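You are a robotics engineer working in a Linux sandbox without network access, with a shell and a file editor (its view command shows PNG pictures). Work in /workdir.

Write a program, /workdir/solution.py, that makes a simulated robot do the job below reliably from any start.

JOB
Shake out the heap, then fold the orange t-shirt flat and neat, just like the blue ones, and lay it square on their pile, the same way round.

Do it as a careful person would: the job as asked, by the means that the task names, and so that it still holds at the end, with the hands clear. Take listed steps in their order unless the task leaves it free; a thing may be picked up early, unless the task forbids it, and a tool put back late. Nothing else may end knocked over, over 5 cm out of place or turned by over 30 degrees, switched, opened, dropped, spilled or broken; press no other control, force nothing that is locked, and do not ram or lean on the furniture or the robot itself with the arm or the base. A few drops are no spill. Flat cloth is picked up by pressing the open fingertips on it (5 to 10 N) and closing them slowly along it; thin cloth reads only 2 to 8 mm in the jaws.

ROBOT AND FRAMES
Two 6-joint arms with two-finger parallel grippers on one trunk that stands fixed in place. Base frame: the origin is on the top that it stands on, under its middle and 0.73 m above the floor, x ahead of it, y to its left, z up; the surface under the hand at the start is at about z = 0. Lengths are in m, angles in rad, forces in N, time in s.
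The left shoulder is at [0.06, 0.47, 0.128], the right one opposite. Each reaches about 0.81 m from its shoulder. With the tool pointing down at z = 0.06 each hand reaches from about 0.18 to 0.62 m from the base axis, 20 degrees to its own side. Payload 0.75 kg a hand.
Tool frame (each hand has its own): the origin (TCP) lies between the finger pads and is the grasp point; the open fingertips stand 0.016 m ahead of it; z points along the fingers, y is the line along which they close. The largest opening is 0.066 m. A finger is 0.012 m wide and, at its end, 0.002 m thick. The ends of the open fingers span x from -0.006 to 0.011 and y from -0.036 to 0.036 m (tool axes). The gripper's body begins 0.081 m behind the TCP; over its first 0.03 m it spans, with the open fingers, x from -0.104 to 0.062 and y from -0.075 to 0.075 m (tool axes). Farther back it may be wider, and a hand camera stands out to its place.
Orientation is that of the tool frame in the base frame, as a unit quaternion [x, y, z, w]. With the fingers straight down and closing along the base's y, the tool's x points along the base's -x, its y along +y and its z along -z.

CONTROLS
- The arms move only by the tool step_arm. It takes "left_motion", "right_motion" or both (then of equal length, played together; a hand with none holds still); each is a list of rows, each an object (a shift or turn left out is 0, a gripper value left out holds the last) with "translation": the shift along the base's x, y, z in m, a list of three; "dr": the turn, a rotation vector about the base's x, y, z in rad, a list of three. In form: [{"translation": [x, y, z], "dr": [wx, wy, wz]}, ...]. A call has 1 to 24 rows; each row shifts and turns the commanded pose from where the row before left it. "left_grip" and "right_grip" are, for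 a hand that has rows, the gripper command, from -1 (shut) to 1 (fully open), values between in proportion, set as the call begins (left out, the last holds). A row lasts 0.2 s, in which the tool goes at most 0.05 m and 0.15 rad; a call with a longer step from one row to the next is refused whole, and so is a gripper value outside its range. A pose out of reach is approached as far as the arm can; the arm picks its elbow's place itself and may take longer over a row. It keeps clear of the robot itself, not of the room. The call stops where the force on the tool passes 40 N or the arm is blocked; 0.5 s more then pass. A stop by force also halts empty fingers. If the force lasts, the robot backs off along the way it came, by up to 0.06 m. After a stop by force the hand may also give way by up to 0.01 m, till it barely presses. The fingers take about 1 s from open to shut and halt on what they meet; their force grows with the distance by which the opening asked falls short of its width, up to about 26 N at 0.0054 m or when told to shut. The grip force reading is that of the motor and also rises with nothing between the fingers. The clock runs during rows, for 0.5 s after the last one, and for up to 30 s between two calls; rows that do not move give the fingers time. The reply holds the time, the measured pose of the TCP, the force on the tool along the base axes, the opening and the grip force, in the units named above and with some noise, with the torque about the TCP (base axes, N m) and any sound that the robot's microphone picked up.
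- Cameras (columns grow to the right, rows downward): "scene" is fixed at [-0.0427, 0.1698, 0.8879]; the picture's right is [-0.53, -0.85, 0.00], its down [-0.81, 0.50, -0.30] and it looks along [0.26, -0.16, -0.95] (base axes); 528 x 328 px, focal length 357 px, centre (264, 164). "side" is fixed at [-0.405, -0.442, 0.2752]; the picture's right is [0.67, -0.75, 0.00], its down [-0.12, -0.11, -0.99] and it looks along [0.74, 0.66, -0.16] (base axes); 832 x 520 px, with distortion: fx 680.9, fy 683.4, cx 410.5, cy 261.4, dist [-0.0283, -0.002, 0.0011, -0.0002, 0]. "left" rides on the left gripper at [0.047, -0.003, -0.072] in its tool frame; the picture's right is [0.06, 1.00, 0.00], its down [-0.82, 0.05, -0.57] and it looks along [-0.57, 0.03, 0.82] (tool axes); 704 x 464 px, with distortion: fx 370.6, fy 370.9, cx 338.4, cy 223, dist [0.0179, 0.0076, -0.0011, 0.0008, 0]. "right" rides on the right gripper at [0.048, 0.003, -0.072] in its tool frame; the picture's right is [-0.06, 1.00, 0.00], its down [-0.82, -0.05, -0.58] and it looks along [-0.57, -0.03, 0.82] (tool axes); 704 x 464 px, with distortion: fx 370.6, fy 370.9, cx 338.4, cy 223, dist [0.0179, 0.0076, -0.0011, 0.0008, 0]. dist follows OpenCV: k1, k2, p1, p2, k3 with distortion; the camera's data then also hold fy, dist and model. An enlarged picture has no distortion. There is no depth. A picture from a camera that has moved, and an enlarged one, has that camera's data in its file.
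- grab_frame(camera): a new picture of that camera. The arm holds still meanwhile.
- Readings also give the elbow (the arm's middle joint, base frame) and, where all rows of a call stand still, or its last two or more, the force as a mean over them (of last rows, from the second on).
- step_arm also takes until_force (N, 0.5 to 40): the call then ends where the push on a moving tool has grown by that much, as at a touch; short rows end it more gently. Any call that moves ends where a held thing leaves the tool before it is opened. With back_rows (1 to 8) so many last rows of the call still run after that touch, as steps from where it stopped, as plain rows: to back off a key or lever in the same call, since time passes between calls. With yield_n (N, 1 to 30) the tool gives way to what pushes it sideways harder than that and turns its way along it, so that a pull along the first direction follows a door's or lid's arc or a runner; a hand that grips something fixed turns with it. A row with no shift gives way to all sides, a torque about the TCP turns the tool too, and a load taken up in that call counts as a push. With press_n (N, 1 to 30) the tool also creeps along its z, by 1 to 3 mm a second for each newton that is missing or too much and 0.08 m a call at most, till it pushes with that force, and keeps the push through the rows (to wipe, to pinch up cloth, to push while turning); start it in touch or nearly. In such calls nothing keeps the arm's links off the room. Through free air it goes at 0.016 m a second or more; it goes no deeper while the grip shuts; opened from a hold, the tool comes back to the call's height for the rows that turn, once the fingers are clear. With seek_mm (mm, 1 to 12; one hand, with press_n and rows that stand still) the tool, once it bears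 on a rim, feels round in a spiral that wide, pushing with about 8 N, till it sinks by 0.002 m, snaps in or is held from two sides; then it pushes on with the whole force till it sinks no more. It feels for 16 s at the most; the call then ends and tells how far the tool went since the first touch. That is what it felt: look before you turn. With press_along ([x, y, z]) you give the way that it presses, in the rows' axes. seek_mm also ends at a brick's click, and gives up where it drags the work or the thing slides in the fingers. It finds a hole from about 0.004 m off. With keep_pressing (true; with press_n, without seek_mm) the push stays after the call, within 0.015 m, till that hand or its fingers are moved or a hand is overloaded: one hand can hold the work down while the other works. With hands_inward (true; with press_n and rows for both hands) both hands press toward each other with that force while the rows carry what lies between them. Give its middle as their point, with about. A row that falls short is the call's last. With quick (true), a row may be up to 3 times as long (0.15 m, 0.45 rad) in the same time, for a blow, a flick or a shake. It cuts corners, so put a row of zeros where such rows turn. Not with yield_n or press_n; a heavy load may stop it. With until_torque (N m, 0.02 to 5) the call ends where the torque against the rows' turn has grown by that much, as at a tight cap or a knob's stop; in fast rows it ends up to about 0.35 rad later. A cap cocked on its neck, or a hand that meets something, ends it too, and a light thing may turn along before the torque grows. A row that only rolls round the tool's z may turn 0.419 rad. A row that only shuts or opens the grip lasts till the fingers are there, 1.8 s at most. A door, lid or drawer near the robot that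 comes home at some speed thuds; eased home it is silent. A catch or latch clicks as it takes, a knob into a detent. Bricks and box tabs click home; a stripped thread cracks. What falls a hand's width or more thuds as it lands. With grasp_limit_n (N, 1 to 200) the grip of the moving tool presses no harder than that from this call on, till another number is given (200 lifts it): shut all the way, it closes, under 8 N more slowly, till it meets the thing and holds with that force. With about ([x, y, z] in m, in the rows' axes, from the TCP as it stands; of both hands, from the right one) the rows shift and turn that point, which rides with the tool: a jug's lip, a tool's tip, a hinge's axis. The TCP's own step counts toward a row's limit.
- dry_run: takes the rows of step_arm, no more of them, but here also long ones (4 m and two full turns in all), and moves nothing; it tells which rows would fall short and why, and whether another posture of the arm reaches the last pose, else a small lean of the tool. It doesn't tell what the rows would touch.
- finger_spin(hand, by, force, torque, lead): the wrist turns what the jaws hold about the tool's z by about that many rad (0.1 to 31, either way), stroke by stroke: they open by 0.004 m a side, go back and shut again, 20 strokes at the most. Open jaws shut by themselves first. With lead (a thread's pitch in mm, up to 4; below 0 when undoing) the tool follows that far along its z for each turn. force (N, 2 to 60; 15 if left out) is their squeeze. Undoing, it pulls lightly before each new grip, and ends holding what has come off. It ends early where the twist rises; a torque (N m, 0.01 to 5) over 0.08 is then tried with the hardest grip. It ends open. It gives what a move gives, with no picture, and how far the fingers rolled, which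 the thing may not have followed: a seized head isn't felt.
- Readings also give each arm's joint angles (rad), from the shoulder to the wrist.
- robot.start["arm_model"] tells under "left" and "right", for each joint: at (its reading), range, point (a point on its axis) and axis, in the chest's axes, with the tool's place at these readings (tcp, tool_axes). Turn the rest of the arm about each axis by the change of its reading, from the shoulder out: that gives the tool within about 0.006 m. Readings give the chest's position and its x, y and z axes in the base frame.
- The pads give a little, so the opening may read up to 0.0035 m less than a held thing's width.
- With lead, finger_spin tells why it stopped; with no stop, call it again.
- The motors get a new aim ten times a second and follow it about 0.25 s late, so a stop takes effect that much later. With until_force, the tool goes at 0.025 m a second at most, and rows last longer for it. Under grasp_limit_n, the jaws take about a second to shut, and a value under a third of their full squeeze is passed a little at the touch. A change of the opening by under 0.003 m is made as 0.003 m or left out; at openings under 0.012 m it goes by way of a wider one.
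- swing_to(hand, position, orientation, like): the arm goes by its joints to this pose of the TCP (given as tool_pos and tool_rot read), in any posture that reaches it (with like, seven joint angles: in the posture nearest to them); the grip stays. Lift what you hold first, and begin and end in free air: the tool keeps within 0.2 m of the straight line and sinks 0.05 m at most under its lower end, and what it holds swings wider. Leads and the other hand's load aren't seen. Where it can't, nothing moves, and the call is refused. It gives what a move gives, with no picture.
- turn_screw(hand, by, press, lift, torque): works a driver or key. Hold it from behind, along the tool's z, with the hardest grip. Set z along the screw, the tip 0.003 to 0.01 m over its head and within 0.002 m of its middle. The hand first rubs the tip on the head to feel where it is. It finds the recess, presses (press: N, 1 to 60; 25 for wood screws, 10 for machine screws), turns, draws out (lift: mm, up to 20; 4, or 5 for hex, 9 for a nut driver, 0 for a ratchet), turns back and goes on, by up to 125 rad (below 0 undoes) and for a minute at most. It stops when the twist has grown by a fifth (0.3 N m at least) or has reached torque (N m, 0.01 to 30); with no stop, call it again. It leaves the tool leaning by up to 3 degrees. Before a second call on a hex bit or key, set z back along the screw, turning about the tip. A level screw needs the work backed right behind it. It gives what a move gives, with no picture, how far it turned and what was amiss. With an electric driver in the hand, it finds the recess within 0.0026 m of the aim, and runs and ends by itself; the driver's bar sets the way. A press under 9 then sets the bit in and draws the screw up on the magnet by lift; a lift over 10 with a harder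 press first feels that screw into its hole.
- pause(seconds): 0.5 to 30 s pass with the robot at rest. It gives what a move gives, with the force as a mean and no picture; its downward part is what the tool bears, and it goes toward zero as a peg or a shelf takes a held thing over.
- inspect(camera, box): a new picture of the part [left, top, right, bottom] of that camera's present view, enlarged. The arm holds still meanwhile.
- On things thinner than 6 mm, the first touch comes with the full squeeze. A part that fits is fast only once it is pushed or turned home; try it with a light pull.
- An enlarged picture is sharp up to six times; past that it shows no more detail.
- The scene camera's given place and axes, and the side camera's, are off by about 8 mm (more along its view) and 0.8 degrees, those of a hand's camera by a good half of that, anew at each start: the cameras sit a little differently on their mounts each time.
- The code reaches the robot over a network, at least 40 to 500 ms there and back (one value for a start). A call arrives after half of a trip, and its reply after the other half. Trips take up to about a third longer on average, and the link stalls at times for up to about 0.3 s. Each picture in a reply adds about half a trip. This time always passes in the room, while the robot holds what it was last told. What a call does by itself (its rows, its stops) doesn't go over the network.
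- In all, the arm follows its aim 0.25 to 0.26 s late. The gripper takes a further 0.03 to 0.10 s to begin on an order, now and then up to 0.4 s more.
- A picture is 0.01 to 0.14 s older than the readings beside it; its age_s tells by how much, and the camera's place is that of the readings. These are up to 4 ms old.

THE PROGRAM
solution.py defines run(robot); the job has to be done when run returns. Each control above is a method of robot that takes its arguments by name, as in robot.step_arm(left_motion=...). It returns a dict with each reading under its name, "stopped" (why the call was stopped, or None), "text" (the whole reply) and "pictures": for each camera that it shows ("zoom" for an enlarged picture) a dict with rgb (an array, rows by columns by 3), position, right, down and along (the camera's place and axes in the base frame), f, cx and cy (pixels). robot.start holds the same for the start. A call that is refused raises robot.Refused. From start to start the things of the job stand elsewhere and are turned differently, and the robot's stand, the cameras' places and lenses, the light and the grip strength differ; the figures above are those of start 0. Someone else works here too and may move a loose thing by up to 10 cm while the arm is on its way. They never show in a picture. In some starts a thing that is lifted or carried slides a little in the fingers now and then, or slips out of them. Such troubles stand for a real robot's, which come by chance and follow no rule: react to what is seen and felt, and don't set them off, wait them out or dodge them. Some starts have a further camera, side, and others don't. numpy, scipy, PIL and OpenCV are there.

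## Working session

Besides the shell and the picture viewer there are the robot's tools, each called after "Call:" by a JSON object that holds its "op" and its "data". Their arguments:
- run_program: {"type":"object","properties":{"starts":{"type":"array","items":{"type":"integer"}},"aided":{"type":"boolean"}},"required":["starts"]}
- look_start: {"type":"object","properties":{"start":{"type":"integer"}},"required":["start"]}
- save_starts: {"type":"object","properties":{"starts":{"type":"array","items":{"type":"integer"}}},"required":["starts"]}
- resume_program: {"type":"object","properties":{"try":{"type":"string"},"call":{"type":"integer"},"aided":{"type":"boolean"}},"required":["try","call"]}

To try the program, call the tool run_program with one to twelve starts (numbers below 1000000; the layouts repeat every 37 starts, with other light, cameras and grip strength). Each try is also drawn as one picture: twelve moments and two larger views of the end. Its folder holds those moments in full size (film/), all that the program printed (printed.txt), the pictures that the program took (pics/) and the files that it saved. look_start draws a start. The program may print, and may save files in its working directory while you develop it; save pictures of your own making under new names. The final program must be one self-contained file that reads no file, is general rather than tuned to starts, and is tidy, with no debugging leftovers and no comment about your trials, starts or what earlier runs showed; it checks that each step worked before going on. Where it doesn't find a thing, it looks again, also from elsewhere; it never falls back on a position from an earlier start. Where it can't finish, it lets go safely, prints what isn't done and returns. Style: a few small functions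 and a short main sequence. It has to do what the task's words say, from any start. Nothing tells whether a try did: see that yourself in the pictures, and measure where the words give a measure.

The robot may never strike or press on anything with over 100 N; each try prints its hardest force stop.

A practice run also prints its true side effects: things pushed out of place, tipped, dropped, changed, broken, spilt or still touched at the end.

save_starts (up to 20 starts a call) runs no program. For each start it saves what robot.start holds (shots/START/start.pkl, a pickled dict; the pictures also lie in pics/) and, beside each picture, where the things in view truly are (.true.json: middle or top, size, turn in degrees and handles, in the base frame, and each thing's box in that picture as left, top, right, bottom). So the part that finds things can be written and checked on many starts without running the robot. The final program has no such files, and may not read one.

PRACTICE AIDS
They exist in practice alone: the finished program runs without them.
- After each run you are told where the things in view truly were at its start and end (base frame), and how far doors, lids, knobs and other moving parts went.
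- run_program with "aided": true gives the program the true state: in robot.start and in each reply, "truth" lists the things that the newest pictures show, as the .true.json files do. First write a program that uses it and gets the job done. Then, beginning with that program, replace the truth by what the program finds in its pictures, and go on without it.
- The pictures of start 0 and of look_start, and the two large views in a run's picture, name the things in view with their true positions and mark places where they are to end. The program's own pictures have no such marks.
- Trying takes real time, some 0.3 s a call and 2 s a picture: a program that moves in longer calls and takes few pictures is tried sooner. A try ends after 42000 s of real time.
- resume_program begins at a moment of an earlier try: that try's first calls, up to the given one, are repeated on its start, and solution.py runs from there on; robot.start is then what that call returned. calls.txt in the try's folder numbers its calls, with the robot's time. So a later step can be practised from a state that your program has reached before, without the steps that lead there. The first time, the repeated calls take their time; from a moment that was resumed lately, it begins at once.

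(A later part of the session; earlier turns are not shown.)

```bash
cd /workdir && sed -n 330,720p dev/final.py
```

```text
    valid = grown(extra.any(2), -0.006)
    both = valid & view.any(2)
    weight = np.where(valid, np.clip(depth_in(view.any(2)) / 0.03, 0, 1), 1)[..., None]
    return weight * view + (1 - weight) * extra * np.median(view[both] / np.maximum(extra[both], 1), 0)


def best_site(lacks):
    """The site at which the shortcomings that lacks yields are least."""
    def cost(p):
        return np.sum(np.maximum(list(lacks(Site(p[..., :2], p[..., 2]))), 0) ** 2, 0) + 1e-3 * p[..., 2] ** 2
    seeds = np.random.default_rng(0).uniform([0.1, -0.2, -0.8], [0.4, 0.2, 0.8], (2000, 3))
    best, _ = search(cost, seeds, [0.01, 0.01, 0.05], 40, 20)
    return Site(best[:2], best[2])


class Table:
    """A map of the table from the scene camera, filled in from a hand's camera where that shows too little."""

    def __init__(self, arms):
        self.arms, self.turns, self.clutter = arms, {h: np.zeros(3) for h in HANDS}, GRID[..., 0] < -0.03
        heap, view = self.look(whole=True)
        self.clutter = grown(orange(view) & ~grown(heap, 0.016), 0.004)
        self.seen = depth_in(view.any(2))
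        self.free = free_table(view, heap)
        from_pile = -depth_in(blue(view) & ~grown(self.free, -0.01)) - 0.012
        from_robot = [norm(GRID, axis=2) - 0.05] + [reach(h, GRID) - 0.11 for h in HANDS]
        self.room = np.min([depth_in(self.free | (self.seen < 0.012)), from_pile, *from_robot], 0)
        self.shaking_site, self.folding_site = best_site(self.lacks_to_shake), best_site(self.lacks_to_fold)
        self.lane = np.clip(self.shaking_site.middle[0] - 0.02, 0.17, 0.21)  # the x at which the shirt is drawn out

    def look(self, whole=False):
        """The cloth's mask and the map."""
        view = top_view(self.arms.frame("scene"))
        cloth, unseen = largest(orange(view) & ~self.clutter), ~view.any(2)
        wanted = grown(cloth, 0.01) | (whole or area(cloth) < 0.003) & disc((0.22, 0), 0.22)
        for hand in HANDS:
            if area(wanted & unseen & (SIDE[hand] * GRID[..., 1] > 0)) > 0.0004 and not self.arms.holds(hand):
                view = blended(view, self.from_above(hand, edge_points(cloth, unseen)))
                cloth, unseen = largest(orange(view) & ~self.clutter), ~view.any(2)
        require(area(cloth) > 0.003, "the orange shirt is not in view")
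        return cloth, view

    def from_above(self, hand, edge):
        """The map from that hand's camera, lined up on this edge of the cloth."""
        arms, side = self.arms, SIDE[hand]
        lookout = arms.pose(hand, (0.34, 0.31 * side) - arms.offset[hand], 0.5, -3.1 * side, (0.68, -0.3 * side))
        with suppress(Setback):
            arms.go({hand: [lookout]}, FULL_GAP, 0.1)
        pic = arms.picture(hand)
        arms.go({hand: [arms.parked(hand)]}, step=0.1)
        self.turns[hand] = aligned(pic, edge, self.turns[hand])
        for axis in ("right", "down", "along"):
            pic[axis] = Rotation.from_rotvec(self.turns[hand]).apply(pic[axis])
        return top_view(pic, part=pic["clear"])

    def hidden(self, cloth, view):
        """Where the map tells nothing of the cloth: off the free table, out of view or under an arm."""
        return grown(~self.free | (view.max(2) < 0.6 * np.median(view[self.free & ~cloth & view.any(2)])), 0.006)

    def cramped(self, site, outline, ends):
        """By how much a shirt laid at the site lacks room or view, and the hands that lay it lack room or reach."""
        for q in outline:
            yield from (0.3 * (0.03 - sample(field, site.point(*q))) for field in (self.room, self.seen))
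        for hand, (a, b) in ends:
            run_up, end = site.point(0.34, b), site.point(a, b)
            yield from (4 * (0.2 - reach(hand, end)), 4 * (0.15 - norm(end, axis=-1)), 0.4 * (0.05 - end[..., 0]),
                        0.5 * (reach(hand, run_up) - 0.66))

    def lacks_to_shake(self, site):
        outline = along(np.array([(-0.13, -0.27), (0.19, -0.1), (0.19, 0.1), (-0.13, 0.27)]), 0.06)
        yield from self.cramped(site, outline, [(h, (-0.11, 0.24 * SIDE[h])) for h in HANDS])
        yield from (9 * (0.18 - site.distance()), 0.2 * (site.distance() - 0.22))
        for hand in HANDS:
            sleeve = site.point(0.18, -0.03 * SIDE[hand])
            yield from (2 * (0.04 - sample(self.room, sleeve)), 2 * (reach(hand, sleeve) - 0.66))

    def lacks_to_fold(self, site):
        yield from self.cramped(site, RIM[RIM[:, 0] > -0.18][::2], zip(HANDS, (0.02, 0) + BY_SLEEVE * (-1, 1)))
        yield from self.cramped(site, [], [("right", (0.02, 0) + BY_SHOULDER[1] * (-1, 1))])
        for hand, q in zip(HANDS, BY_SLEEVE):
            yield from (4 * (0.035 - sample(self.room, site.point(*q))), reach(hand, site.point(*q)) - 0.56)
        yield from (3 * (reach("left", site.point(0.1, -0.18)) - 0.69),
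                    3 * (reach("right", site.point(0.08, 0.22)) - 0.72), 9 * (0.2 - site.distance()))

    def can_pinch(self, hand, xy):
        own = xy + self.arms.offset[hand]
        clear = (norm(own, axis=-1) > 0.115) & ((SIDE[hand] * own[..., 1] > 0) | (own[..., 0] > PAST_POLE + 0.01))
        return clear & (sample(self.room, xy) > 0.03) & (abs(reach(hand, own) - 0.445) < 0.275)

    def hold_near(self, cloth, hand, xy):
        """The spot just inside the cloth's edge that the hand can pinch nearest to xy, and how far off it is."""
        points = GRID[cloth]
        misses = norm(points - xy, axis=1) + 2 * abs(depth_in(cloth)[cloth] - 0.013) + ~self.can_pinch(hand, points)
        return points[misses.argmin()], misses.min()


# ---------------------------------------------------------------- the arms
# A pose is (x, y, z, yaw, tilt x, tilt y): the fingertips' place, the heading across which they close,
# and the way and angle by which the fingers lean from straight down. A spot is (place, yaw) or (place, yaw, tilt).

def tilted(tilt):
    return Rotation.from_rotvec(tilt @ np.array([(0, -1, 0), (1, 0, 0)]))


def fingers(tilt):
    return tilted(tilt).apply([0, 0, -1])


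def moved(pose, by):
    return pose + np.pad(by, (0, 6 - len(by)))


def within_reach(arm, yaw, tilt):
    """The yaw and tilt nearest to those asked with which the fingertips get to arm from the shoulder."""
    leans, outward = np.linspace(-1, 2, 301), heading(direction(arm))
    sideways = tilt - np.dot(tilt, outward) * outward
    tilts = tilt - np.clip((norm(arm) - 0.72) / 0.05, 0, 1) * sideways + leans[:, None] * outward
    wrists = arm - HAND_LENGTH * fingers(tilts)
    span = norm(wrists, axis=1)
    slopes = np.arccos(wrists[:, 2] / span) + np.arccos(np.minimum(span / (2 * LIMB), 1))
    bends = np.pi - np.sum(tilts * heading(direction(wrists.T)), 1) - slopes
    i = np.argmin(np.maximum(span - WRIST_REACH, 0) + abs(bends - np.clip(bends, *WRIST_BEND)) + 0.055 * abs(leans))
    _, elbow_axis, forearm = Rotation.from_euler("ZY", [direction(wrists[i]), slopes[i]]).as_matrix().T
    wrist_axis = tilted(-tilts[i]).apply(np.cross(forearm, fingers(tilts[i])) + 0.1 * elbow_axis)
    unrolled = direction([wrist_axis[1], -wrist_axis[0]])
    return unrolled if yaw is None else np.clip(yaw, unrolled - WRIST_ROLL, unrolled + WRIST_ROLL), *tilts[i]


def reachable(hand, pose):
    return np.array([*pose[:3], *within_reach(pose[:3] - SHOULDER[hand], pose[3], pose[4:])])


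def steps_between(start, end, count):
    """The TCP's shifts and turns along the way from one pose to another."""
    poses = np.linspace(start, end, count + 1)
    turns = tilted(poses[:, 4:]) * Rotation.from_rotvec(poses[:, 3:4] * (0, 0, 1))
    return np.diff(poses[:, :3] - TIP * fingers(poses[:, 4:]), axis=0), (turns[1:] * turns[:-1].inv()).as_rotvec()


class Arms:
    """Both arms, moved by the places of their fingertips."""

    def __init__(self, robot):
        self.robot, self.now = robot, robot.start
        self.aim = {h: self.measured(h) for h in HANDS}
        self.offset = {h: np.zeros(2) for h in HANDS}  # from the scene camera's map to each hand's own
        self.sightings = {h: [] for h in HANDS}

    # What is read and seen.

    def measured(self, hand):
        turn, joints = Rotation.from_quat(self.now[hand + "_tool_rot"]), self.now[hand + "_joint angles"]
        ahead = turn.apply([0, 0, 1])
        tilt = np.arctan2(norm(ahead[:2]), -ahead[2]) * heading(direction(ahead))
        yaw = np.unwrap([SIDE[hand] * (joints[-1] - joints[0]), direction((tilted(-tilt) * turn).apply([-1, 0, 0]))])[1]
        return np.array([*self.now[hand + "_tool_pos"] + TIP * ahead, yaw, *tilt])

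    def tip(self, hand):
        return self.measured(hand)[:3] - at(self.offset[hand], 0)

    def apart(self):
        return (self.tip("left") - self.tip("right"))[:2]

    def between(self):
        return (self.tip("left") + self.tip("right")) / 2

    def holds(self, hand, least=0.0004):
        return least < self.now[hand + "_finger_gap"] < 0.025

    def frame(self, camera):
        return self.robot.grab_frame(camera=camera)["pictures"][camera]

    def picture(self, hand):
        """The hand camera's picture, with a mask of the part that is clear of the fingers."""
        pic = self.frame(hand)
        u, v = project(pic, self.measured(hand)[:3])
        rows, columns = np.indices(pic["rgb"].shape[:2])[..., None]
        between = (5 * self.now[hand + "_finger_gap"] - 0.06) * pic["f"] + 0.3 * np.maximum(rows - v, 0)
        return {**pic, "clear": (rows < v - 0.11 * pic["f"]) | (abs(columns - u) < between)}

    def sight(self, hand, xy, cloth, colour=orange, z=0.005):
        """Match the hand camera's view of the cloth near xy with the map, and so correct that hand's offset."""
        pic, offset = self.picture(hand), self.offset[hand]
        found = colour(top_view(pic, z))
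        known = grown(top_view(pic, z, pic["clear"]).any(2), -0.003) & disc(xy + offset, 0.08)
        if found[known].sum() < 60:
            return
        steps = np.arange(-0.04, 0.041, CELL)
        shifts = np.stack(np.meshgrid(steps, steps), -1).reshape(-1, 2)
        wrong = (sample(cloth, GRID[known][::3] - offset - shifts[:, None]) != found[known][::3]).mean(1)
        best = np.argmin(wrong + 30 * np.sum(shifts ** 2, 1))
        slant = (xy + offset - pic["position"][:2]) / (pic["position"][2] - z)  # seen aslant, raised cloth seems farther
        doubt = np.clip(norm(slant) - 0.7, 0, 1) * (shifts[best] @ slant) / (slant @ slant)
        if wrong[best] < 0.2:
            self.offset[hand] = np.clip(offset + shifts[best] - doubt * slant, -0.05, 0.05)

    def sight_warily(self, hand, xy, cloth):
        """Sight, but keep to the usual offset where the new one strays, as it does on cloth draped over something."""
        self.sight(hand, xy, cloth)
        self.sightings[hand].append(self.offset[hand])
        usual = np.median(self.sightings[hand], 0)
        if norm(self.offset[hand] - usual) > STRAY[hand]:
            self.offset[hand] = usual

    # Poses.

    def pose(self, hand, xy, z, yaw=None, tilt=(0, 0)):
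        tip = at(xy + self.offset[hand], z)
        if SIDE[hand] * tip[1] < 0:
            tip[0] = max(tip[0], PAST_POLE)
        return np.array([*tip, *within_reach(tip - SHOULDER[hand], yaw, tilt)])

    def over(self, hand, spot, z, back=0.0):
        xy, yaw, *tilt = spot
        pose = self.pose(hand, xy, z, yaw, *tilt)
        if reach(hand, xy + self.offset[hand]) > 0.59:  # only fingers that close across their lean both meet the table
            level = self.pose(hand, xy, z)[3]
            pose = self.pose(hand, xy, z, level + np.pi * np.fix((pose[3] - level) / 2.2), *tilt)
        return reachable(hand, moved(pose, -back * fingers(pose[4:])))

    def withdrawn(self, hand, by):
        return moved(self.aim[hand], -by * fingers(self.aim[hand][4:]))

    def shifted(self, hand, by):
        return reachable(hand, moved(self.aim[hand], by))

    def parked(self, hand):
        return self.pose(hand, (0.29, 0.42 * SIDE[hand]), 0.18)

    # Moves.

    def call(self, rows, ends, gap, **options):
        """Play the rows, which lead to the poses ends, and keep track of the poses that the arms then aim at."""
        grips = {} if gap is None else {h + "_grip": 2 * gap / FULL_GAP - 1 for h in rows}
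        self.now = self.robot.step_arm(**{h + "_motion": r for h, r in rows.items()}, **grips, **options)
        pressed = np.array(options.get("press_along", (0, 0, 0)))
        for h in ends:
            pose = self.measured(h)
            ends[h] = moved(ends[h], ((pose - ends[h])[:3] @ pressed + 0.006) * pressed)
            sag = 0.01 if rows[h][-1]["translation"][2] < -0.01 else 0.05  # friction holds a rising arm low
            lag = np.clip(ends[h] - pose, (-0.01, -0.01, -0.01, -0.1, -0.1, -0.1), (0.01, 0.01, sag, 0.1, 0.1, 0.1))
            self.aim[h] = pose if self.now["stopped"] else pose + lag
        require(not self.now["stopped"], self.now["stopped"])
        require(all(norm((ends[h] - self.aim[h])[:2]) < 0.03 for h in ends), "an arm fell short of its aim")

    def go(self, paths, gap=None, step=0.049, **options):
        """Lead each hand through its list of poses, the hands keeping time with each other."""
        rows, poses = {h: [] for h in paths}, {h: [self.aim[h]] for h in paths}
        for i in range(max(map(len, paths.values()))):
            legs = {h: (poses[h][-1], path[min(i, len(path) - 1)]) for h, path in paths.items()}
            longest = 8 * norm([steps_between(*leg, 8) for leg in legs.values()], axis=3).max((0, 2))
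            count = 1 + int(max(longest / (step, max(0.145, 3 * step))))
            for h, leg in legs.items():
                rows[h] += [{"translation": d.tolist(), "dr": w.tolist()} for d, w in zip(*steps_between(*leg, count))]
                poses[h] += list(np.linspace(*leg, count + 1)[1:])
        if step > 0.05:
            options["quick"] = True
        for i in range(0, max(map(len, rows.values())), 24):
            self.call({h: rows[h][i:i + 24] for h in paths}, {h: poses[h][:i + 25][-1] for h in paths}, gap, **options)

    def insist(self, paths, *how):
        """Go; where a stretched or hemmed-in arm cuts the move short, repeat its last legs."""
        for rest in (0, -2):
            with suppress(Setback):
                return self.go({h: path[rest:] for h, path in paths.items()}, *how)
        self.go({h: [self.shifted(h, (0, 0, 0.03)), path[-1]] for h, path in paths.items()}, *how)

    def carry(self, paths, **options):
        self.go(paths, **options)
        require(all(map(self.holds, paths)), "the cloth slipped from the fingers")

    def settle(self, poses):
        """Make up for what the soft joints have left of the way to these poses."""
        with suppress(Setback):
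            for _ in range(4):
                rest = {h: np.clip(pose - self.measured(h), -0.02, 0.02)[:3] for h, pose in poses.items()}
                strained = any(norm(self.now[h + "_ft_force"]) > 30 for h in poses)
                if strained or np.abs(list(rest.values())).max() < 0.004:
                    break
                self.go({h: 2 * [moved(self.aim[h], rest[h])] for h in poses})

    def hover(self, spots, gap, z=0.0):
        self.go({h: [self.over(h, s, z + up, 0.05) for up in (0.07, 0.025)] for h, s in spots.items()}, gap, 0.07)

    def press(self, paths, gap=None, step=0.049, force=6):
        self.go(paths, gap, step, press_n=force, press_along=[0, 0, -1])

    def touch(self, spots, z=0.0):
        """Press the open fingertips on the spots."""
        for slack in (0.0, 0.01):
            low = {h: z + slack + np.interp(reach(h, s[0]), (0.55, 0.72), (0.004, 0.022)) for h, s in spots.items()}
            down = {h: [self.over(h, s, low[h] + up) for up in [0.012] + 6 * [0]] for h, s in spots.items()}
            with suppress(Setback):
                self.go({h: [self.over(h, s, low[h] + 0.03)] for h, s in spots.items()})
                return self.press(down)

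    def creep(self, goals):
        """Slide the fingertips along the table to these places."""
        for move in (partial(self.press, force=3), self.go, self.go):
            paths = {h: [self.shifted(h, at(xy + self.offset[h] - self.aim[h][:2], 0.002))] for h, xy in goals.items()}
            with suppress(Setback):
                return move(paths, step=0.0035)

    # Holding cloth.

    def pinch(self, spots, z=0.0):
        """Touch the spots and close the fingers; True if all hold cloth."""
        self.touch(spots, z)
        for _ in range(2):
            with suppress(Setback):
                self.press({h: [self.withdrawn(h, 0.0004 * i) for i in range(1, 6)] for h in spots}, 0)
                if all(self.now[h + "_gripper_force"] > 8 for h in spots):
                    break
        return all(map(self.holds, spots))

    def take(self, spots, cloth, gap=0.036, least=0.001):
        """Pinch the cloth at each hand's spot, and again where the jaws hold less than least. True if that works."""
        for _ in range(3):
            self.hover(spots, gap)
            for h, spot in spots.items():
                self.sight_warily(h, spot[0], cloth)
            self.pinch(spots)
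            spots = {h: (further_in(cloth, s[0], 0.004), *s[1:]) for h, s in spots.items() if not self.holds(h, least)}
            if not spots:
                return True
            self.go({h: [self.withdrawn(h, by) for by in (0.005, 0.012)] for h in spots}, gap)
        return False

    def tauten(self):
        """Draw the hands apart until the cloth between them is taut."""
        across = heading(direction(self.apart()))
        with suppress(Setback):
            self.go({h: [moved(self.aim[h], 0.01 * SIDE[h] * across)] for h in HANDS})
            self.go({"left": 20 * [self.aim["left"]]}, press_n=5, press_along=at(across, 0).tolist())

    def let_go(self, hands=HANDS, gap=0.035, brush=None):
        """Open the fingers and draw them back, or on by the shift brush to wipe the held edge flat; then park."""
        paths = {}
        for h in hands:
            back = -fingers(self.aim[h][4:])
            clear = 0.04 * back if brush is None else at(brush, 0.012)
            way = 0.001 * back, 0.002 * back, clear / 2, clear, clear + 0.01 * back + (0, 0, 0.06)
            paths[h] = [self.shifted(h, by) for by in way] + [self.parked(h)]
        self.insist(paths, gap, 0.09)

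    def slip_out(self, hands, z, gap=0.027):
        """Open the hands at the height z and draw their lower fingers out from under the cloth; then park."""
        def drawn(h, by, up):
            return self.shifted(h, at(-by * heading(direction(self.aim[h][4:])), up))
        with suppress(Setback):
            self.go({h: 2 * [drawn(h, 0, z - self.aim[h][2])] for h in hands})
        way = (0, 0.001), (0, 0.002), (0, 0.003), (0.075, 0.028)
        self.insist({h: [drawn(h, by, up) for by, up in way] for h in hands}, gap, 0.02)
        self.let_go(hands, gap)

    def start_over(self):
        """Park the empty hands; bring what the others hold to the middle of the table and let it go."""
        def to_middle(h):
            lifted = self.shifted(h, (0, 0, max(0, 0.3 - self.aim[h][2])))
            return [lifted] + [self.pose(h, (0.22, 0.14 * SIDE[h]), z) for z in (0.4, 0.12)]
        full, empty = ([h for h in HANDS if self.holds(h) == state] for state in (True, False))
        if empty:
            with suppress(Setback):
                self.let_go(empty)
        if full:
            with suppress(Setback):
                self.go({h: to_middle(h) for h in full})
            with suppress(Setback):
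                self.let_go(full)


# ---------------------------------------------------------------- shaking out

def trail(arms, table, hand, length):
    """Let the shirt hang from one hand and draw it out on the table toward that hand's side."""
    top = min(length - 0.33, 0.06)
    end = 0.2 - length if length < 0.5 else -0.33
    way = (-0.08, 0.3), (top, length + 0.03), (top - 0.05, length - 0.05), (-0.2, 0.15), (end, 0.13)
    path = [arms.pose(hand, (table.lane + 0.04 * (y < -0.3), -y * SIDE[hand]), z) for y, z in way]
    arms.carry({hand: path}, step=0.07)


def loosen(arms, table):
    """Pick up the heap by its middle, be it on the table or on the pile, and draw it out. Returns the hand used."""
    xy = GRID.reshape(-1, 2)[np.argmax(depth_in(table.look()[0]))]
    on_table = sample(table.free, xy)
    if not on_table:
        camera = arms.robot.start["pictures"]["scene"]["position"]
        xy = xy + (camera[:2] - xy) * (PILE_TOP + 0.02) / camera[2]
    hand = "right" if on_table and reach("right", xy) < 0.7 else min(HANDS, key=lambda h: reach(h, xy))
    for z in (0.05, 0) if on_table else (0.062, 0.056):
```

```bash
cd /workdir && sed -n 720,1030p dev/final.py
```

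```text
    for z in (0.05, 0) if on_table else (0.062, 0.056):
        arms.hover({hand: (xy, None)}, 0.04, z)
        if arms.pinch({hand: (xy, None)}, z):
            break
    arms.carry({hand: [arms.shifted(hand, (0, 0, 0.22))]})
    trail(arms, table, hand, 0.38)
    arms.let_go([hand])
    return hand


def take_far_tip(arms, table, hand, origin):
    """Pinch that end of the cloth which is farthest from origin."""
    for _ in range(3):
        cloth, _ = table.look()
        part = cloth & table.can_pinch(hand, GRID)
        require(part.any(), "the shirt is out of reach")
        xy = further_in(part, GRID[part][norm(GRID[part] - origin, axis=1).argmax()], 0.016)
        if arms.holds(OTHER[hand]):
            require(norm(xy - arms.tip(OTHER[hand])[:2]) > 0.25, "the shirt hangs bunched up")
        if arms.take({hand: (xy, None)}, cloth, 0.04):
            return
        arms.let_go([hand])
    raise Setback("the end of the shirt could not be picked up")


def open_hold(table, cloth, fit, hand, hold):
    """How badly this hold on the flat shirt lies for the hand (1 is too bad), and the place to pinch for it."""
    (d,), (normal,) = past_fold(fit, hold[None])
    doubled = abs(d.item()) * (sample(PATTERN, hold - 2 * d * normal + MAP_MIDDLE) > -0.01)
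    buried = abs(sample(depth_in(cloth), placed(fit, RIM[norm(RIM - hold, axis=1) < 0.06]))).mean()
    xy, miss = table.hold_near(cloth, hand, placed(fit, hold[None])[0])
    return 5 * (doubled + buried + miss) + 1.5 * max(0, reach(hand, xy) - 0.55), xy


def take_known_end(arms, table, cloth, view, twisted):
    """Pinch an end by which shaking brings the hem to the left hand. Returns the hand used, or None.

    A twisted shirt is hung from a sleeve, which lets its front and back fall in line."""
    fit, error = fit_shirt(cloth, table.hidden(cloth, view))
    hem, shoulder = BY_SHOULDER
    choices = [("left", hem, 0.2), ("right", shoulder, 0.25), ("left", hem, 0.8)]
    if twisted:
        choices.insert(0, ("right", SLEEVE_TOP, 0.5))
    for hand, hold, most in choices:
        trouble, xy = min((open_hold(table, cloth, fit, hand, hold * (side, 1)) for side in (1, -1)), key=itemgetter(0))
        if error < 1.25 and trouble < most:
            if arms.take({hand: (xy, None)}, cloth, 0.04):
                return hand
            arms.let_go([hand])
    return None


def lean_back(xy):
    """A tilt that keeps the wrist out in front while the fingertips come close to the robot."""
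    return np.clip((xy[0] - 0.1) / HAND_LENGTH, -0.45, 0), 0


def shake_and_lay(arms, ends, far_end, angle):
    """Shake the shirt and draw it onto the table against the heading angle, from far_end to the hands' ends."""
    away = heading(angle)

    def hanging(h, ahead, above):
        drop = (far_end - ends[h]) @ away
        return at(ends[h] + (drop + ahead) * away, drop + above)

    def lead(way, step):
        arms.carry({h: [arms.pose(h, p[:2], p[2], angle - SIDE[h] * np.pi / 2, lean_back(p)) for p in way(h)]
                    for h in HANDS}, step=step)
    run_up = max((ahead for ahead in np.arange(-0.2, 0.11, 0.01)
                  if all(norm(hanging(h, ahead, 0.04) - SHOULDER[h]) < 0.75 for h in HANDS)), default=-0.2)
    arms.carry({h: [arms.shifted(h, (-0.15 * max(arms.tip(h)[0] - 0.15, 0), 0, 0.1))] for h in HANDS})
    lead(lambda h: [hanging(h, run_up - 0.16, 0.06)], 0.07)
    lead(lambda h: [hanging(h, run_up - 0.09 - 0.08 * i, 0.09 - 0.05 * i) for i in (0, 1, 0, 1, 0)], 0.13)
    lead(lambda h: [hanging(h, run_up, 0.04), hanging(h, run_up, 0.02),
                    at(ends[h] + 0.05 * away, 0.06), at(ends[h], 0.03)], 0.049)


def put_down(arms):
    arms.go({h: [moved(arms.aim[h], at(0.05 * (arms.between() - arms.tip(h)), -0.018))] for h in HANDS})
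    arms.let_go()


def shake_out(arms, table, twisted):
    """Go hand over hand to two far ends of the shirt, shake it between them and lay it down."""
    site, (cloth, view) = table.shaking_site, table.look()
    if area(cloth & table.free) < 0.05:
        hand = loosen(arms, table)
        take_far_tip(arms, table, hand, (table.lane, 0.4 * SIDE[hand]))
    elif not (hand := take_known_end(arms, table, cloth, view, twisted)):
        hand = "right"
        take_far_tip(arms, table, hand, (-0.5, 0))
    trail(arms, table, hand, 0.53)
    take_far_tip(arms, table, OTHER[hand], (table.lane, 0.4 * SIDE[hand]))
    span = min(0.52, norm(arms.apart()) + 0.45 * arms.tip(hand)[2])
    shake_and_lay(arms, {h: site.point(-0.11, SIDE[h] * span / 2) for h in HANDS}, site.point(0.24, 0), site.angle)
    put_down(arms)


# ---------------------------------------------------------------- laying flat

def open_side(table, cloth, fit, holds):
    """How badly these two holds lie for the two hands, and the hands' spots."""
    troubles, (left, right) = zip(*(open_hold(table, cloth, fit, *pair) for pair in zip(HANDS, holds)))
    crowded = norm(left - right) < norm(holds[0] - holds[1]) - 0.06 or left[1] < right[1] - 0.15
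    return sum(troubles) + crowded, {"left": (left, direction(right - left)), "right": (right, direction(left - right))}


def take_side(arms, table, site):
    """Pinch a side of the shirt at its hem and shoulder; of one laid at a site, the far side. True if that works."""
    for _ in range(2):
        cloth, view = table.look()
        if area(cloth) < 0.07:
            break
        hidden = table.hidden(cloth, view) | (site.local(GRID)[..., 0] < -0.08 if site else False)
        fit, error = fit_shirt(cloth, hidden, site)
        sides = [open_side(table, cloth, fit, BY_SHOULDER * (side, 1)) for side in ((1,) if site else (1, -1))]
        trouble, spots = min(sides, key=itemgetter(0))
        if error > (1.9 if site else 1.25) or trouble > 1:
            break
        if arms.take(spots, cloth):
            return True
        arms.let_go()
    return False


def lay_sideways(arms, site, pinched, slant):
    """Shake the shirt, its held side drawn taut from the length pinched, and lay it at the site.

    By slant, the hem is held higher, so that the shoulders do not roll in."""
    ends = np.array([site.point(0.02 - a, b) for a, b in BY_SHOULDER])
    full = norm(ends[0] - ends[1])
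    ends = ends.mean(0) + np.clip(full, pinched + 0.01, pinched + 0.028) / full * (ends - ends.mean(0))
    shake_and_lay(arms, dict(zip(HANDS, ends)), site.point(0.265, -0.128), site.angle - slant)


def lay_to_fold(arms, table, tolerance):
    """Lay down the shirt that is held by one side. Returns where it lies, and whether flat on its front."""
    site, pinched, slant = table.folding_site, norm(arms.apart()), 0.03
    for _ in range(2):
        lay_sideways(arms, site, pinched, slant)
        cloth, view = table.look()
        hidden = table.hidden(cloth, view) | (site.local(GRID)[..., 0] < -0.1)
        fit, error = fit_shirt(cloth, hidden, site)
        laid, (rumpled, at_hem) = Site(fit[:2], fit[2]), flaw(cloth, hidden, fit, error)
        astray = max(norm(laid.local(arms.tip(h)[:2]) - (0.02 - a, b)) for h, (a, b) in zip(HANDS, BY_SHOULDER))
        foldable = astray < 0.075 and pinched > 0.38 - 0.02 * tolerance and not shows_print(view, cloth)
        if not foldable or not tolerance < rumpled < 2.5:
            break
        slant += -0.06 if at_hem else 0.08
    return laid, foldable and rumpled < tolerance


# ---------------------------------------------------------------- folding

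def crease(table, site, sign):
    """The line (slope and distance from the middle) of the folded edge on one side of the shirt, or None."""
    cloth, view = table.look()
    a, b = (site.local(edge_points(cloth, table.hidden(cloth, view))) - (0.005, 0)).T  # a raised edge seems farther off
    on = (abs(sign * a - 0.11) < 0.045) & (abs(b - 0.02) < 0.19)
    return stats.theilslopes(sign * a[on], b[on], method="joint")[:2] if on.sum() > 6 and np.ptp(b[on]) > 0.08 else None


def flap_pose(arms, site, sign, hand, a, b, z, turn):
    """The pose of a hand that holds a side of the shirt, turned over by turn, above the place (a, b) of its site."""
    xy = site.point(sign * a, b)
    lean = sign * max(0.19 * turn, sign * lean_back(xy)[0])
    return arms.pose(hand, xy, z, site.angle - SIDE[hand] * np.pi / 2, lean * heading(site.angle))


def adjust_flap(arms, table, site, ends, sign, line):
    """Move the hands on from their ends until the crease is seen to lie on the line."""
    least = {h: end[0] + 0.012 for h, end in ends.items()}  # a narrower flap springs open
    for _ in range(3):
        found = crease(table, site, sign)
        if not found:
            return
        excess = {h: np.clip(np.polyval(found, 0.8 * b) - line, (a - least[h]) / 1.6, 0.02)
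                  for h, (a, b) in ends.items()}
        if max(map(abs, excess.values())) < 0.004:
            return
        ends = {h: end - (1.6 * excess[h], 0) for h, end in ends.items()}
        arms.carry({h: [flap_pose(arms, site, sign, h, *ends[h], z, np.pi) for z in (0.03, 0.016, 0.016)]
                    for h in HANDS})


def fold_side(arms, table, site, holds, sign, line):
    """Turn the held side of the shirt (the far one if sign is 1) over, to crease at the distance line."""
    ends, paths = {}, {}
    for h, held, taken_up in zip(HANDS, holds[:, 0], (0.022, 0.033 if holds is BY_SLEEVE else 0.022)):
        a, b = site.local(arms.tip(h)[:2])
        flap = min(held, abs(a) + 0.04) - line
        ends[h] = np.array([line - flap + taken_up, b])
        paths[h] = [flap_pose(arms, site, sign, h, np.interp(np.cos(turn), (-1, 1), (ends[h][0], abs(a))), b,
                              0.016 + 0.6 * flap * np.sin(turn), turn) for turn in np.linspace(0, np.pi, 6)[1:]]
    arms.carry(paths, step=0.045)
    adjust_flap(arms, table, site, ends, sign, line)
    arms.let_go(brush=-sign * 0.035 * heading(site.angle))


def fold_far_side(arms, table, site, tolerance):
    """Fold in the second side, unless the shirt shows itself rumpled. Returns where it then lies, or None."""
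    for _ in range(3):
        cloth, view = table.look()
        hidden = table.hidden(cloth, view)
        fit, error = fit_shirt(cloth, hidden, site, NEAR_CREASE)
        site, excess = Site(fit[:2], fit[2]), fit[4] - NEAR_CREASE
        trouble, spots = open_side(table, cloth, fit, BY_SLEEVE)
        if trouble > 1 or max(flaw(cloth, hidden, fit, error)[0], abs(excess) / 0.012) > tolerance + 0.35:
            break
        if arms.take(spots, cloth):
            fold_side(arms, table, site, BY_SLEEVE, 1, FAR_CREASE - 0.4 * excess)
            return site
        arms.let_go()
    return None


def spread_and_fold_sides(arms, table):
    """Shake the shirt and turn it over until it lies flat on its front, then fold in both sides. Returns its site."""
    site, turns = None, 0
    for tolerance in np.linspace(0.6, 1.5, 22):
        if turns == 5 or not take_side(arms, table, site):
            require(arms.now["time_s"] < LAST_SHAKE, "the shirt did not come to lie flat in time")
            shake_out(arms, table, twisted=turns > 2)
            site, turns = None, 0
            continue
        turns += 1
        site, flat = lay_to_fold(arms, table, tolerance)
        if not flat:
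            put_down(arms)
            continue
        fold_side(arms, table, site, BY_SHOULDER, -1, NEAR_CREASE)
        strip = fold_far_side(arms, table, site, tolerance)
        if strip:
            return strip
    raise Setback("the shirt would not lie flat")


def slide(arms, hand, site, goal, place=(0, 0), z=0.0):
    """Press the open fingers on the shirt, at this place of its site, and slide it to the goal."""
    turn, xy = goal.angle - site.angle, site.point(*place)
    spots = {hand: (xy, direction(xy - SHOULDER[hand][:2]) - turn / 2)}
    arms.hover(spots, FULL_GAP, z)
    arms.touch(spots, z + 0.004)
    height, yaw = arms.aim[hand][2:4]
    arms.press({hand: [arms.pose(hand, goal.point(*place), height, yaw + turn)]}, step=0.02)
    arms.let_go([hand], FULL_GAP)


def hem_tilt(site, hand, pitch):
    """A tilt by which the hands at the hem's two corners keep clear of each other."""
    return turned(np.array([-0.45 if hand == "left" else 0.1, pitch]), site.angle)


def lead_hem(arms, site, way):
    """Carry the hem through a list of (both hands' places in the site's axes, height, pitch)."""
    paths = {h: [arms.pose(h, site.point(*q[i]), z, site.angle, hem_tilt(site, h, pitch)) for q, z, pitch in way]
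             for i, h in enumerate(HANDS)}
    arms.carry(paths, step=0.045)
    arms.settle({h: path[-1] for h, path in paths.items()})


def way_to_shoulder(table, site, hold, length):
    """The way from the left hand's hold to the shoulder on that side; where that is not in view, by the length."""
    cloth, view = table.look()
    shoulder, way = corner(cloth, site, 1, -1, (0.039, 0.058)), np.array([-0.008, 0.118 - length])
    in_view = sample(depth_in(view.any(2)), site.point(*shoulder)) > 0.05
    return np.clip(shoulder - hold, way - (0.04, 0.015), way + (0.04, 0.01)) if in_view else way


def fold_in_half(arms, table, site):
    """Slide the hem to where both hands reach it, draw the shirt back by it, and lay it on the shoulders."""
    goal, back = Site((0.21, -0.135) - arms.offset["right"], 0.04), (0, 0.18)
    slide(arms, "right", site, goal, (0, -0.13))
    cloth, _ = table.look()
    site, (width, length) = squared(cloth, goal)
    require(0.19 < width < 0.24 and length > 0.45, "the sides are not folded in neatly")

    holds = {h: corner(cloth, site, SIDE[h], 1, (0.024, 0.018)) for h in HANDS}
    spots = {h: (site.point(*holds[h]), site.angle, hem_tilt(site, h, -0.12)) for h in HANDS}
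    require(arms.take(spots, cloth, 0.045, 0.0015), "the hem could not be picked up")
    taken = np.array([site.local(arms.tip(h)[:2]) for h in HANDS])
    drawn = taken + back
    lead_hem(arms, site, [(taken + (0, 0.03), 0.04, 0), (drawn, 0.06, -0.2)])

    way = way_to_shoulder(table, site, holds["left"] + back, length)
    wider = sum(SIDE[h] * (holds[h] - corner(cloth, site, SIDE[h], -1, (0.028, 0.058)))[0] for h in HANDS)
    ends = drawn[0] + way + turned(drawn - drawn[0], direction(way) + np.pi / 2)
    ends[1, 0] += np.clip(wider + 0.01, 0.017, 0.03)  # a slack hem lets the front come taut when the sides are gripped
    arc = (0.2, 0.15, 0), (0.5, 0.17, 0.2), (0.78, 0.135, 0.5), (0.95, 0.07, 0.6), (1, 0.022, 0.6)
    lead_hem(arms, site, [(drawn + part * (ends - drawn), z, pitch) for part, z, pitch in arc])
    arms.let_go(brush=site.point(0, -0.035) - site.middle)
    return site


# ---------------------------------------------------------------- finding the pile

def survey(arms, xy):
    """The left hand's picture from above xy; rolled over and leaning out, its camera looks straight down."""
    yaw = direction(xy - SHOULDER["left"][:2]) + WRIST_ROLL
    pose = arms.pose("left", xy - arms.offset["left"] + 0.04 * heading(yaw), 0.42, yaw, -0.76 * heading(yaw))
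    arms.go({"left": 2 * [pose]}, FULL_GAP, 0.1)
    return arms.frame("left")


def pile_from_above(arms):
    """The site of the top blue shirt in the left hand's view; its second axis points to the collar."""
    for angle in (-0.5, 0.1, -1.1):
        xy = SHOULDER["left"][:2] + 0.53 * heading(angle)
        for _ in range(4):
            view = top_view(survey(arms, xy), PILE_TOP - 0.005)
            top = largest(blue(view))
```

```bash
cd /workdir && sed -n 1030,1300p dev/final.py; grep -n "def lacks_to_fold" -A22 dev/job.py
```

```text
            top = largest(blue(view))
            if area(top) < 0.008:
                break
            seen, _ = bulk(top, Site(xy, 0.0))
            if norm(seen.middle - xy) < 0.015 and 0.03 < area(top) < 0.07:
                seams = ndimage.gaussian_gradient_magnitude(np.log(channels(view)[2] + 1), 1.5)
                ways = [seen._replace(angle=seen.angle + turn * np.pi / 2) for turn in (-1, 0, 1, 2)]
                return max(ways, key=lambda way: seams[disc(way.point(0, 0.055), 0.03)].mean())
            xy = seen.middle
    raise Setback("the blue pile was not found")


def pile_from_close_by(arms, seen):
    """The pile's site for the hands, measured at two corners of the pile that was seen from above."""
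    kept, arms.offset["left"] = arms.offset["left"], np.zeros(2)
    top = filled(np.array([seen.point(*q) for q in np.vstack([FOLDED, FOLDED[::-1] * (-1, 1)])]))
    corners = {}
    for i, turn, z in (3, -0.8, 0.1), (3, -0.8, 0.055), (1, 0.3, 0.055):
        xy, yaw = seen.point(*FOLDED[i]), seen.angle + turn
        short_of_it = xy - (0.02 + 0.5 * z) * heading(yaw)
        arms.go({"left": [arms.pose("left", short_of_it, PILE_TOP + up, yaw) for up in (0.13, z)]}, step=0.07)
        arms.sight("left", xy, top, blue, PILE_TOP - 0.005)
        corners[i] = xy + arms.offset["left"]
    arms.go({"left": [arms.shifted("left", (0, 0, 0.06)), arms.parked("left")]}, step=0.09)
    arms.offset["left"] = kept
    angle = seen.angle + direction(turned(corners[1] - corners[3], -seen.angle)) - direction(FOLDED[1] - FOLDED[3])
    return Site(corners[3] - turned(FOLDED[3], angle), angle)


# ---------------------------------------------------------------- onto the pile

def turn_collar_away(arms, table, site, pile):
    """Slide the folded shirt round to where each hand gets at one side, the left one clear of the pile."""
    choices = [Site(p[:2], p[2]) for p in np.linspace((0.245, -0.04, 1.78), (0.16, -0.205, 2.0), 18)]
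    middle, angle = min(choices, key=lambda choice: max(pile.local(choice.point(0.196, -0.185))[0], -0.16))
    goal = Site(middle - arms.offset["right"], angle)
    for _ in range(3):
        site, _ = squared(table.look()[0], site)
        if abs(site.angle - goal.angle) < 0.14:
            break
        slide(arms, "right", site, goal)
        site = goal
    return site


def side_grip(hand, middle, across, turn, dip, grip=(0, 0)):
    """The pose of a hand that has one side of the folded shirt between its fingers, the shirt turned over by turn.

    The fingertips are at grip (outward, toward the fold) from middle."""
    inward = at(-SIDE[hand] * heading(across), 0)
    to_fold = at(np.cos(turn) * heading(across + np.pi / 2), -np.sin(turn))
    tip, (c, s) = middle - grip[0] * inward + grip[1] * to_fold, heading(SKEW[hand])
    ahead = c * inward + s * to_fold
    lean = (np.arccos(-ahead[2]) - dip) * heading(direction(ahead))
    tilt = np.array(within_reach(tip - SHOULDER[hand], None, lean)[1:])
    yaw = direction(tilted(-tilt).apply(SIDE[hand] * (c * to_fold - s * inward)))
    return np.array([*tip, np.unwrap([across + SIDE[hand] * (np.pi / 2 - turn), yaw])[1], *tilt])


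def spot_fingers(arms, cloth, z, within):
    """Correct the hands' offsets by where the tips of their upper fingers, at the height z, show against the cloth."""
    view = top_view(arms.frame("scene"), z)
    notches = grown(grown(largest(orange(view) & grown(cloth, 0.04)), 0.03), -0.034) & ~orange(view)
    for h in HANDS:
        ahead = heading(direction(arms.aim[h][4:]))
        tip = arms.tip(h)[:2] + 0.27 * (arms.now[h + "_finger_gap"] - 0.013) * ahead
        finger = GRID[notches & disc(tip, within)]
        if len(finger) > 15 and sample(depth_in(view.any(2)), tip) > 0.035:
            arms.offset[h] = arms.offset[h] + tip - finger[np.argsort(finger @ ahead)[-10:]].mean(0)


def scoop(arms, cloth, edges, across, least):
    """Slide each hand's lower finger, the way it points, under an edge of the folded shirt, and close on it.

    True if the jaws hold that much at least."""
    def place(h, depth, toward_fold=0.0):
        toward_fold += np.interp(depth, (0.018, 0.041, 0.055), (-0.023 * np.tan(SKEW[h]), 0, 0.01))
        return edges[h] + turned(np.array([-SIDE[h] * depth, toward_fold]), across)

    def spots(*where):
        poses = {h: side_grip(h, at(edges[h], 0.02), across, 0, STEEP) for h in HANDS}
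        return {h: (place(h, *where), pose[3], pose[4:]) for h, pose in poses.items()}
    above = {h: [arms.over(h, spot, z) for z in (0.11, 0.062)] for h, spot in spots(0.055, 0.04).items()}
    arms.go(above, 0, 0.07)
    arms.settle({h: path[-1] for h, path in above.items()})
    spot_fingers(arms, cloth, 0.062, 0.05)
    arms.hover(spots(-0.012), 0.05, 0.021)
    arms.touch(spots(-0.012), 0.021)
    for depth in (0.018, 0.03):
        arms.creep({h: place(h, depth) for h in HANDS})
        spot_fingers(arms, cloth, 0.044, 0.03)
    hands = HANDS
    for depth in (0.041, 0.055):
        arms.creep({h: place(h, depth) for h in hands})
        arms.go({h: 5 * [arms.aim[h]] for h in hands}, 0)
        hands = [h for h in hands if not arms.holds(h, least)]
        if not hands:
            return True
        arms.go({h: 3 * [arms.shifted(h, (0, 0, 0.003))] for h in hands}, 0.05)
    return False


class Load:
    """The folded shirt between both hands. It is led through stations (x, y, z, across, turn), as for side_grip."""

    def __init__(self, arms, across, drops):
        """Lift the gripped sides off the table and draw them taut; drops are the hands' distances from the fold."""
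        to_fold, way = heading(across + np.pi / 2), [(0, 0.036, STEEP), (0.015, 0.087, LEVEL)]
        arms.carry({h: [side_grip(h, at(arms.measured(h)[:2] + by * to_fold, z), across, 0, dip) for by, z, dip in way]
                    for h in HANDS}, step=0.012)
        arms.tauten()
        arms.offset = {h: np.zeros(2) for h in HANDS}
        span = norm(arms.apart())
        uneven = np.arcsin((drops["right"] - drops["left"]) / span)
        self.arms, self.drop = arms, (drops["left"] + drops["right"]) / 2
        self.lifted = Site(arms.between()[:2], direction(arms.apart()) - uneven)
        self.grips = {h: (span / 2 - 0.004) * heading(SIDE[h] * uneven) for h in HANDS}

    def pose(self, hand, station):
        *middle, across, turn = station
        return side_grip(hand, middle, across, min(turn, np.pi) if hand == "left" else turn, LEVEL, self.grips[hand])

    def shortfall(self, station):
        """By how much the station lies beyond the right hand's reach."""
        arm = self.pose("right", station)[:3] - SHOULDER["right"]
        return np.pad(arm[:2], (0, 3)) * max(0, 1 - FARTHEST / norm(arm))

    def lead(self, *stations):
        """Carry the shirt as near through the stations as the arms get. Returns the hands' last poses."""
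        paths = {h: [self.pose(h, s - self.shortfall(s)) for s in stations] for h in HANDS}
        for rest in (0, -1, -1):  # a stretched arm may cut a move short
            with suppress(Setback):
                self.arms.carry({h: path[rest:] for h, path in paths.items()}, step=0.04)
                return {h: path[-1] for h, path in paths.items()}
            require(all(map(self.arms.holds, HANDS)), "the folded shirt slipped from the fingers")
        raise Setback("the arms did not get to the pile")


def take_shoulders(arms, table, site):
    """Grip all layers at both sides of the folded shirt, just short of its hem. Returns it as a Load."""
    for least in (0.0057, 0.0045):
        cloth, _ = table.look()
        site, size = squared(cloth, site)
        require(all(abs(size - (0.215, 0.255)) < 0.025), "the shirt is not folded to the size of the others")
        across, b = site.angle % np.pi, np.clip(2 * size[1] - 0.445, 0.065, 0.09) - size[1] / 2
        row = GRID[cloth & (abs(site.local(GRID)[..., 1] - b) < 0.01)]
        edges = {h: site.point(site.local(row[np.argmax(SIDE[h] * row @ heading(across))])[0], b) for h in HANDS}
        if scoop(arms, cloth, edges, across, least):
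            return Load(arms, across, {h: size[1] / 2 - 0.015 - site.local(arms.tip(h)[:2])[1] for h in HANDS})
        arms.slip_out(HANDS, 0.035, 0.036)
    raise Setback("the folded shirt could not be picked up")


def lay_on_pile(arms, load, pile):
    """Let the shirt hang from its shoulders and draw it onto the pile, the fold first, which brings its front up."""
    def rising(b, *rest):
        return [*load.lifted.point(0, b), *rest]

    def landing(ahead, up, turn):
        return [*pile.point(0.004, (1 - ahead) * load.drop - 0.11), PILE_TOP + up * load.drop, pile.angle - 0.02, turn]
    hanging, end = rising(0, 0.1 + load.drop, 1.45, 1.7), landing(0, 0.22, np.pi)
    falls_short = norm(load.shortfall(end)) > 0.015  # then the left hand goes the last bit alone
    load.lead(rising(0.01, 0.13, load.lifted.angle, 0.6), rising(0.03, 0.2, min(load.lifted.angle, 1.7), 1.25), hanging)
    load.lead(*np.linspace(hanging, landing(0.9, 1.25, 1.9), 5)[1:])
    beyond = min(3.95, 1.85 + WRIST_ROLL + arms.now["right_joint angles"][-1])
    load.lead(landing(0.9, 1.25, 2.6), landing(0.9, 1.25, beyond))  # this tips a drooping collar back off the chest
    arms.settle(load.lead(landing(1, 1.25, 2.6), landing(1.1, 1.2, 2)))
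    last = landing(0, 0.33, np.pi) if falls_short else end
    arms.settle(load.lead(landing(1.08, 0.95, 2.05), landing(0.6, 0.7, 2.4), landing(0.2, 0.45, 2.9), last))
    if falls_short:
        arms.slip_out(["right"], PILE_TOP + 0.058)
        arms.carry({"left": [moved(load.pose("left", end), (0, 0, 0.01))]}, step=0.01)
        arms.settle({"left": load.pose("left", end)})
    arms.slip_out(["left"] if falls_short else HANDS, PILE_TOP + 0.058)


# ---------------------------------------------------------------- checking the result

def collar_offset(pic, site):
    """How far beside the middle of the folded shirt the arc of the collar's seam lies."""
    log = ndimage.gaussian_filter(np.log(pic["rgb"][..., 1] + 1.0), 0.6)
    on_cloth = ndimage.binary_erosion(orange(pic["rgb"]), iterations=3)
    seams = ndimage.maximum_filter(ndimage.grey_closing(log, 7) - log, 3) * on_cloth
    ranges = np.arange(-0.06, 0.061, CELL), np.arange(0.03, 0.071, CELL), np.arange(0.046, 0.065, 0.006)
    guesses = np.array(list(product(*ranges)))
    lowest, radii = guesses[:, None, :2], guesses[:, None, 2:]
    arcs = site.middle + turned(lowest + radii * ((0, 1) - heading(np.linspace(0.55, np.pi - 0.55, 31))), site.angle)
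    u, v = project(pic, np.insert(arcs, 2, ON_PILE, -1)).T - 0.5
    return abs(guesses[np.percentile(ndimage.map_coordinates(seams, (v, u), order=1), 20, axis=0).argmax(), 0])


def is_neat(view, cloth, site, size):
    """Whether the shirt is a smooth rectangle as large as the blue ones, with its print in the middle at the fold."""
    sun, places = chest_print(view, cloth), site.local(GRID)
    square = np.max(abs(places[cloth]) - size / 2) < 0.016 and area(cloth) > 0.9 * size.prod()
    chest = grown(cloth, -0.016) & ~grown(sun, 0.008) & ~disc(site.point(0, 0.11), 0.08)
    shoulders = grown(cloth, -0.022) & (places[..., 1] > 0.03)
    smooth = wrinkles(view, chest) < 0.038 and wrinkles(view, shoulders) < 0.056
    centred = norm((places[sun].mean(0) - (0, -0.068)) * (1, 0.6)) < 0.022
    return square and smooth and centred and all(abs(size - PILE_SIZE) < 0.019)


def inspect_pile(arms, seen):
    """Make sure from above that the shirt is neat. Returns its site and size, and whether it covers the blue ones."""
    pic = survey(arms, seen.middle)
    arms.go({"left": [arms.parked("left")]}, step=0.1)
    view = top_view(pic, ON_PILE)
    cloth = grown(grown(largest(orange(view)), 0.06), -0.06)  # with the print, which may show pale
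    require(area(cloth) > 0.03 and shows_print(view, cloth), "the shirt does not lie face up on the pile")
    site, size = bulk(cloth, seen)
    require(is_neat(view, cloth, site, size), "the shirt on the pile is not neat")
    require(collar_offset(pic, site) < 0.023, "the collar is not in the middle")
    return site, size, area(largest(blue(view))) < 0.009


def square_up(arms, seen, pile, misses):
    """Slide the shirt until its edges lie on those of the pile. How far off it was laid is added to misses."""
    for slides, most in enumerate((0.018, 0.02, 0.022)):
        site, size, covers = inspect_pile(arms, seen)
        shift, turn = site.middle - seen.middle, site.angle - seen.angle
        off_edges = max(abs(seen.local(site.middle)) + abs(size - PILE_SIZE) / 2) + 0.05 * abs(turn)
        if covers and off_edges < most and abs(turn) < 6 * most:
            return
        if slides == 0:
            misses.append(np.clip([*shift, turn], (-0.02, -0.02, -0.1), (0.02, 0.02, 0.1)))
        if slides < 2:
            scale = 1 / max(norm(shift), 0.012)
            beyond = Site(pile.middle - 0.017 * scale * shift, pile.angle - 0.5 * turn)  # the arm and the layers give
            leading = (0.05, 0.02) * site.local(seen.middle) * scale  # pulled, the cloth does not ruck up
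            slide(arms, "left", Site(pile.middle + shift, pile.angle + turn), beyond, leading, PILE_TOP + 0.006)
    raise Setback("the shirt is not square on the pile")


# ---------------------------------------------------------------- the job

def attempt(arms, table, misses):
    strip = spread_and_fold_sides(arms, table)
    folded = fold_in_half(arms, table, strip)
    seen = pile_from_above(arms)
    pile = pile_from_close_by(arms, seen)
    *shift, turn = 0.5 * np.sum(misses, 0)
    goal = Site(pile.middle - shift, pile.angle - turn)
    load = take_shoulders(arms, table, turn_collar_away(arms, table, folded, goal))
    lay_on_pile(arms, load, goal)
    square_up(arms, seen, pile, misses)


def run(robot):
    arms, table, misses, setbacks = Arms(robot), None, [np.zeros(3)], []
    with suppress(Setback):
        arms.go({h: [arms.pose(h, (0.3, 0.52 * SIDE[h]), 0.24)] for h in HANDS})  # out of the scene camera's view
    while len(setbacks) < 20 and arms.now["time_s"] < LAST_ATTEMPT:
        try:
            table = table or Table(arms)
            if len(setbacks) > 1 and setbacks[-1] == setbacks[-2]:
                loosen(arms, table)
            attempt(arms, table, misses)
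            print("Done: the orange shirt lies folded on the pile.")
            return
        except (Setback, robot.Refused, ValueError, IndexError) as setback:  # the last two: too little seen to measure
            print("Setback:", setback)
            setbacks.append(str(setback))
            arms.start_over()
    print("Not done: the orange shirt does not lie neatly folded on the pile.")
356:    def lacks_to_fold(self, site):
357-        yield from self.cramped(site, RIM[RIM[:, 0] > -0.18][::2], zip(HANDS, (0.02, 0) + BY_SLEEVE * (-1, 1)))
358-        yield from self.cramped(site, [], [("right", (0.02, 0) + BY_SHOULDER[1] * (-1, 1))])
359-        yield from (0.02 - sample(self.room, site.point(a, b)) for a in (-0.11, 0.11) for b in np.linspace(-0.23, 0.23, 14))
360-        for hand, q in zip(HANDS, BY_SLEEVE):
361-            yield from (4 * (0.035 - sample(self.room, site.point(*q))), reach(hand, site.point(*q)) - 0.56)
362-        yield from (3 * (reach("left", site.point(0.1, -0.18)) - 0.69),
363-                    3 * (reach("right", site.point(0.08, 0.22)) - 0.72), 9 * (0.2 - site.distance()))
364-
365-    def hold_near(self, cloth, hand, xy, depth=0.013):
366-        """The spot just inside the cloth's edge that the hand can pinch nearest to xy, and how far off it is."""
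367-        points = GRID[cloth]
368-        misses = norm(points - xy, axis=1) + 2 * abs(depth_in(cloth)[cloth] - depth) + ~self.can_pinch(hand, points)
369-        return points[misses.argmin()], misses.min()
370-
371-    def can_pinch(self, hand, xy):
372-        own = xy + self.arms.offset[hand]
373-        clear = (norm(own, axis=-1) > 0.115) & ((SIDE[hand] * own[..., 1] > 0) | (own[..., 0] > PAST_POLE + 0.01))
374-        return clear & (sample(self.room, xy) > 0.03) & (abs(reach(hand, own) - 0.445) < 0.275)
375-
376-
377-# ---------------------------------------------------------------- the arms
378-# A pose is (x, y, z, yaw, tilt x, tilt y): the fingertips' place, the heading across which they close,
```

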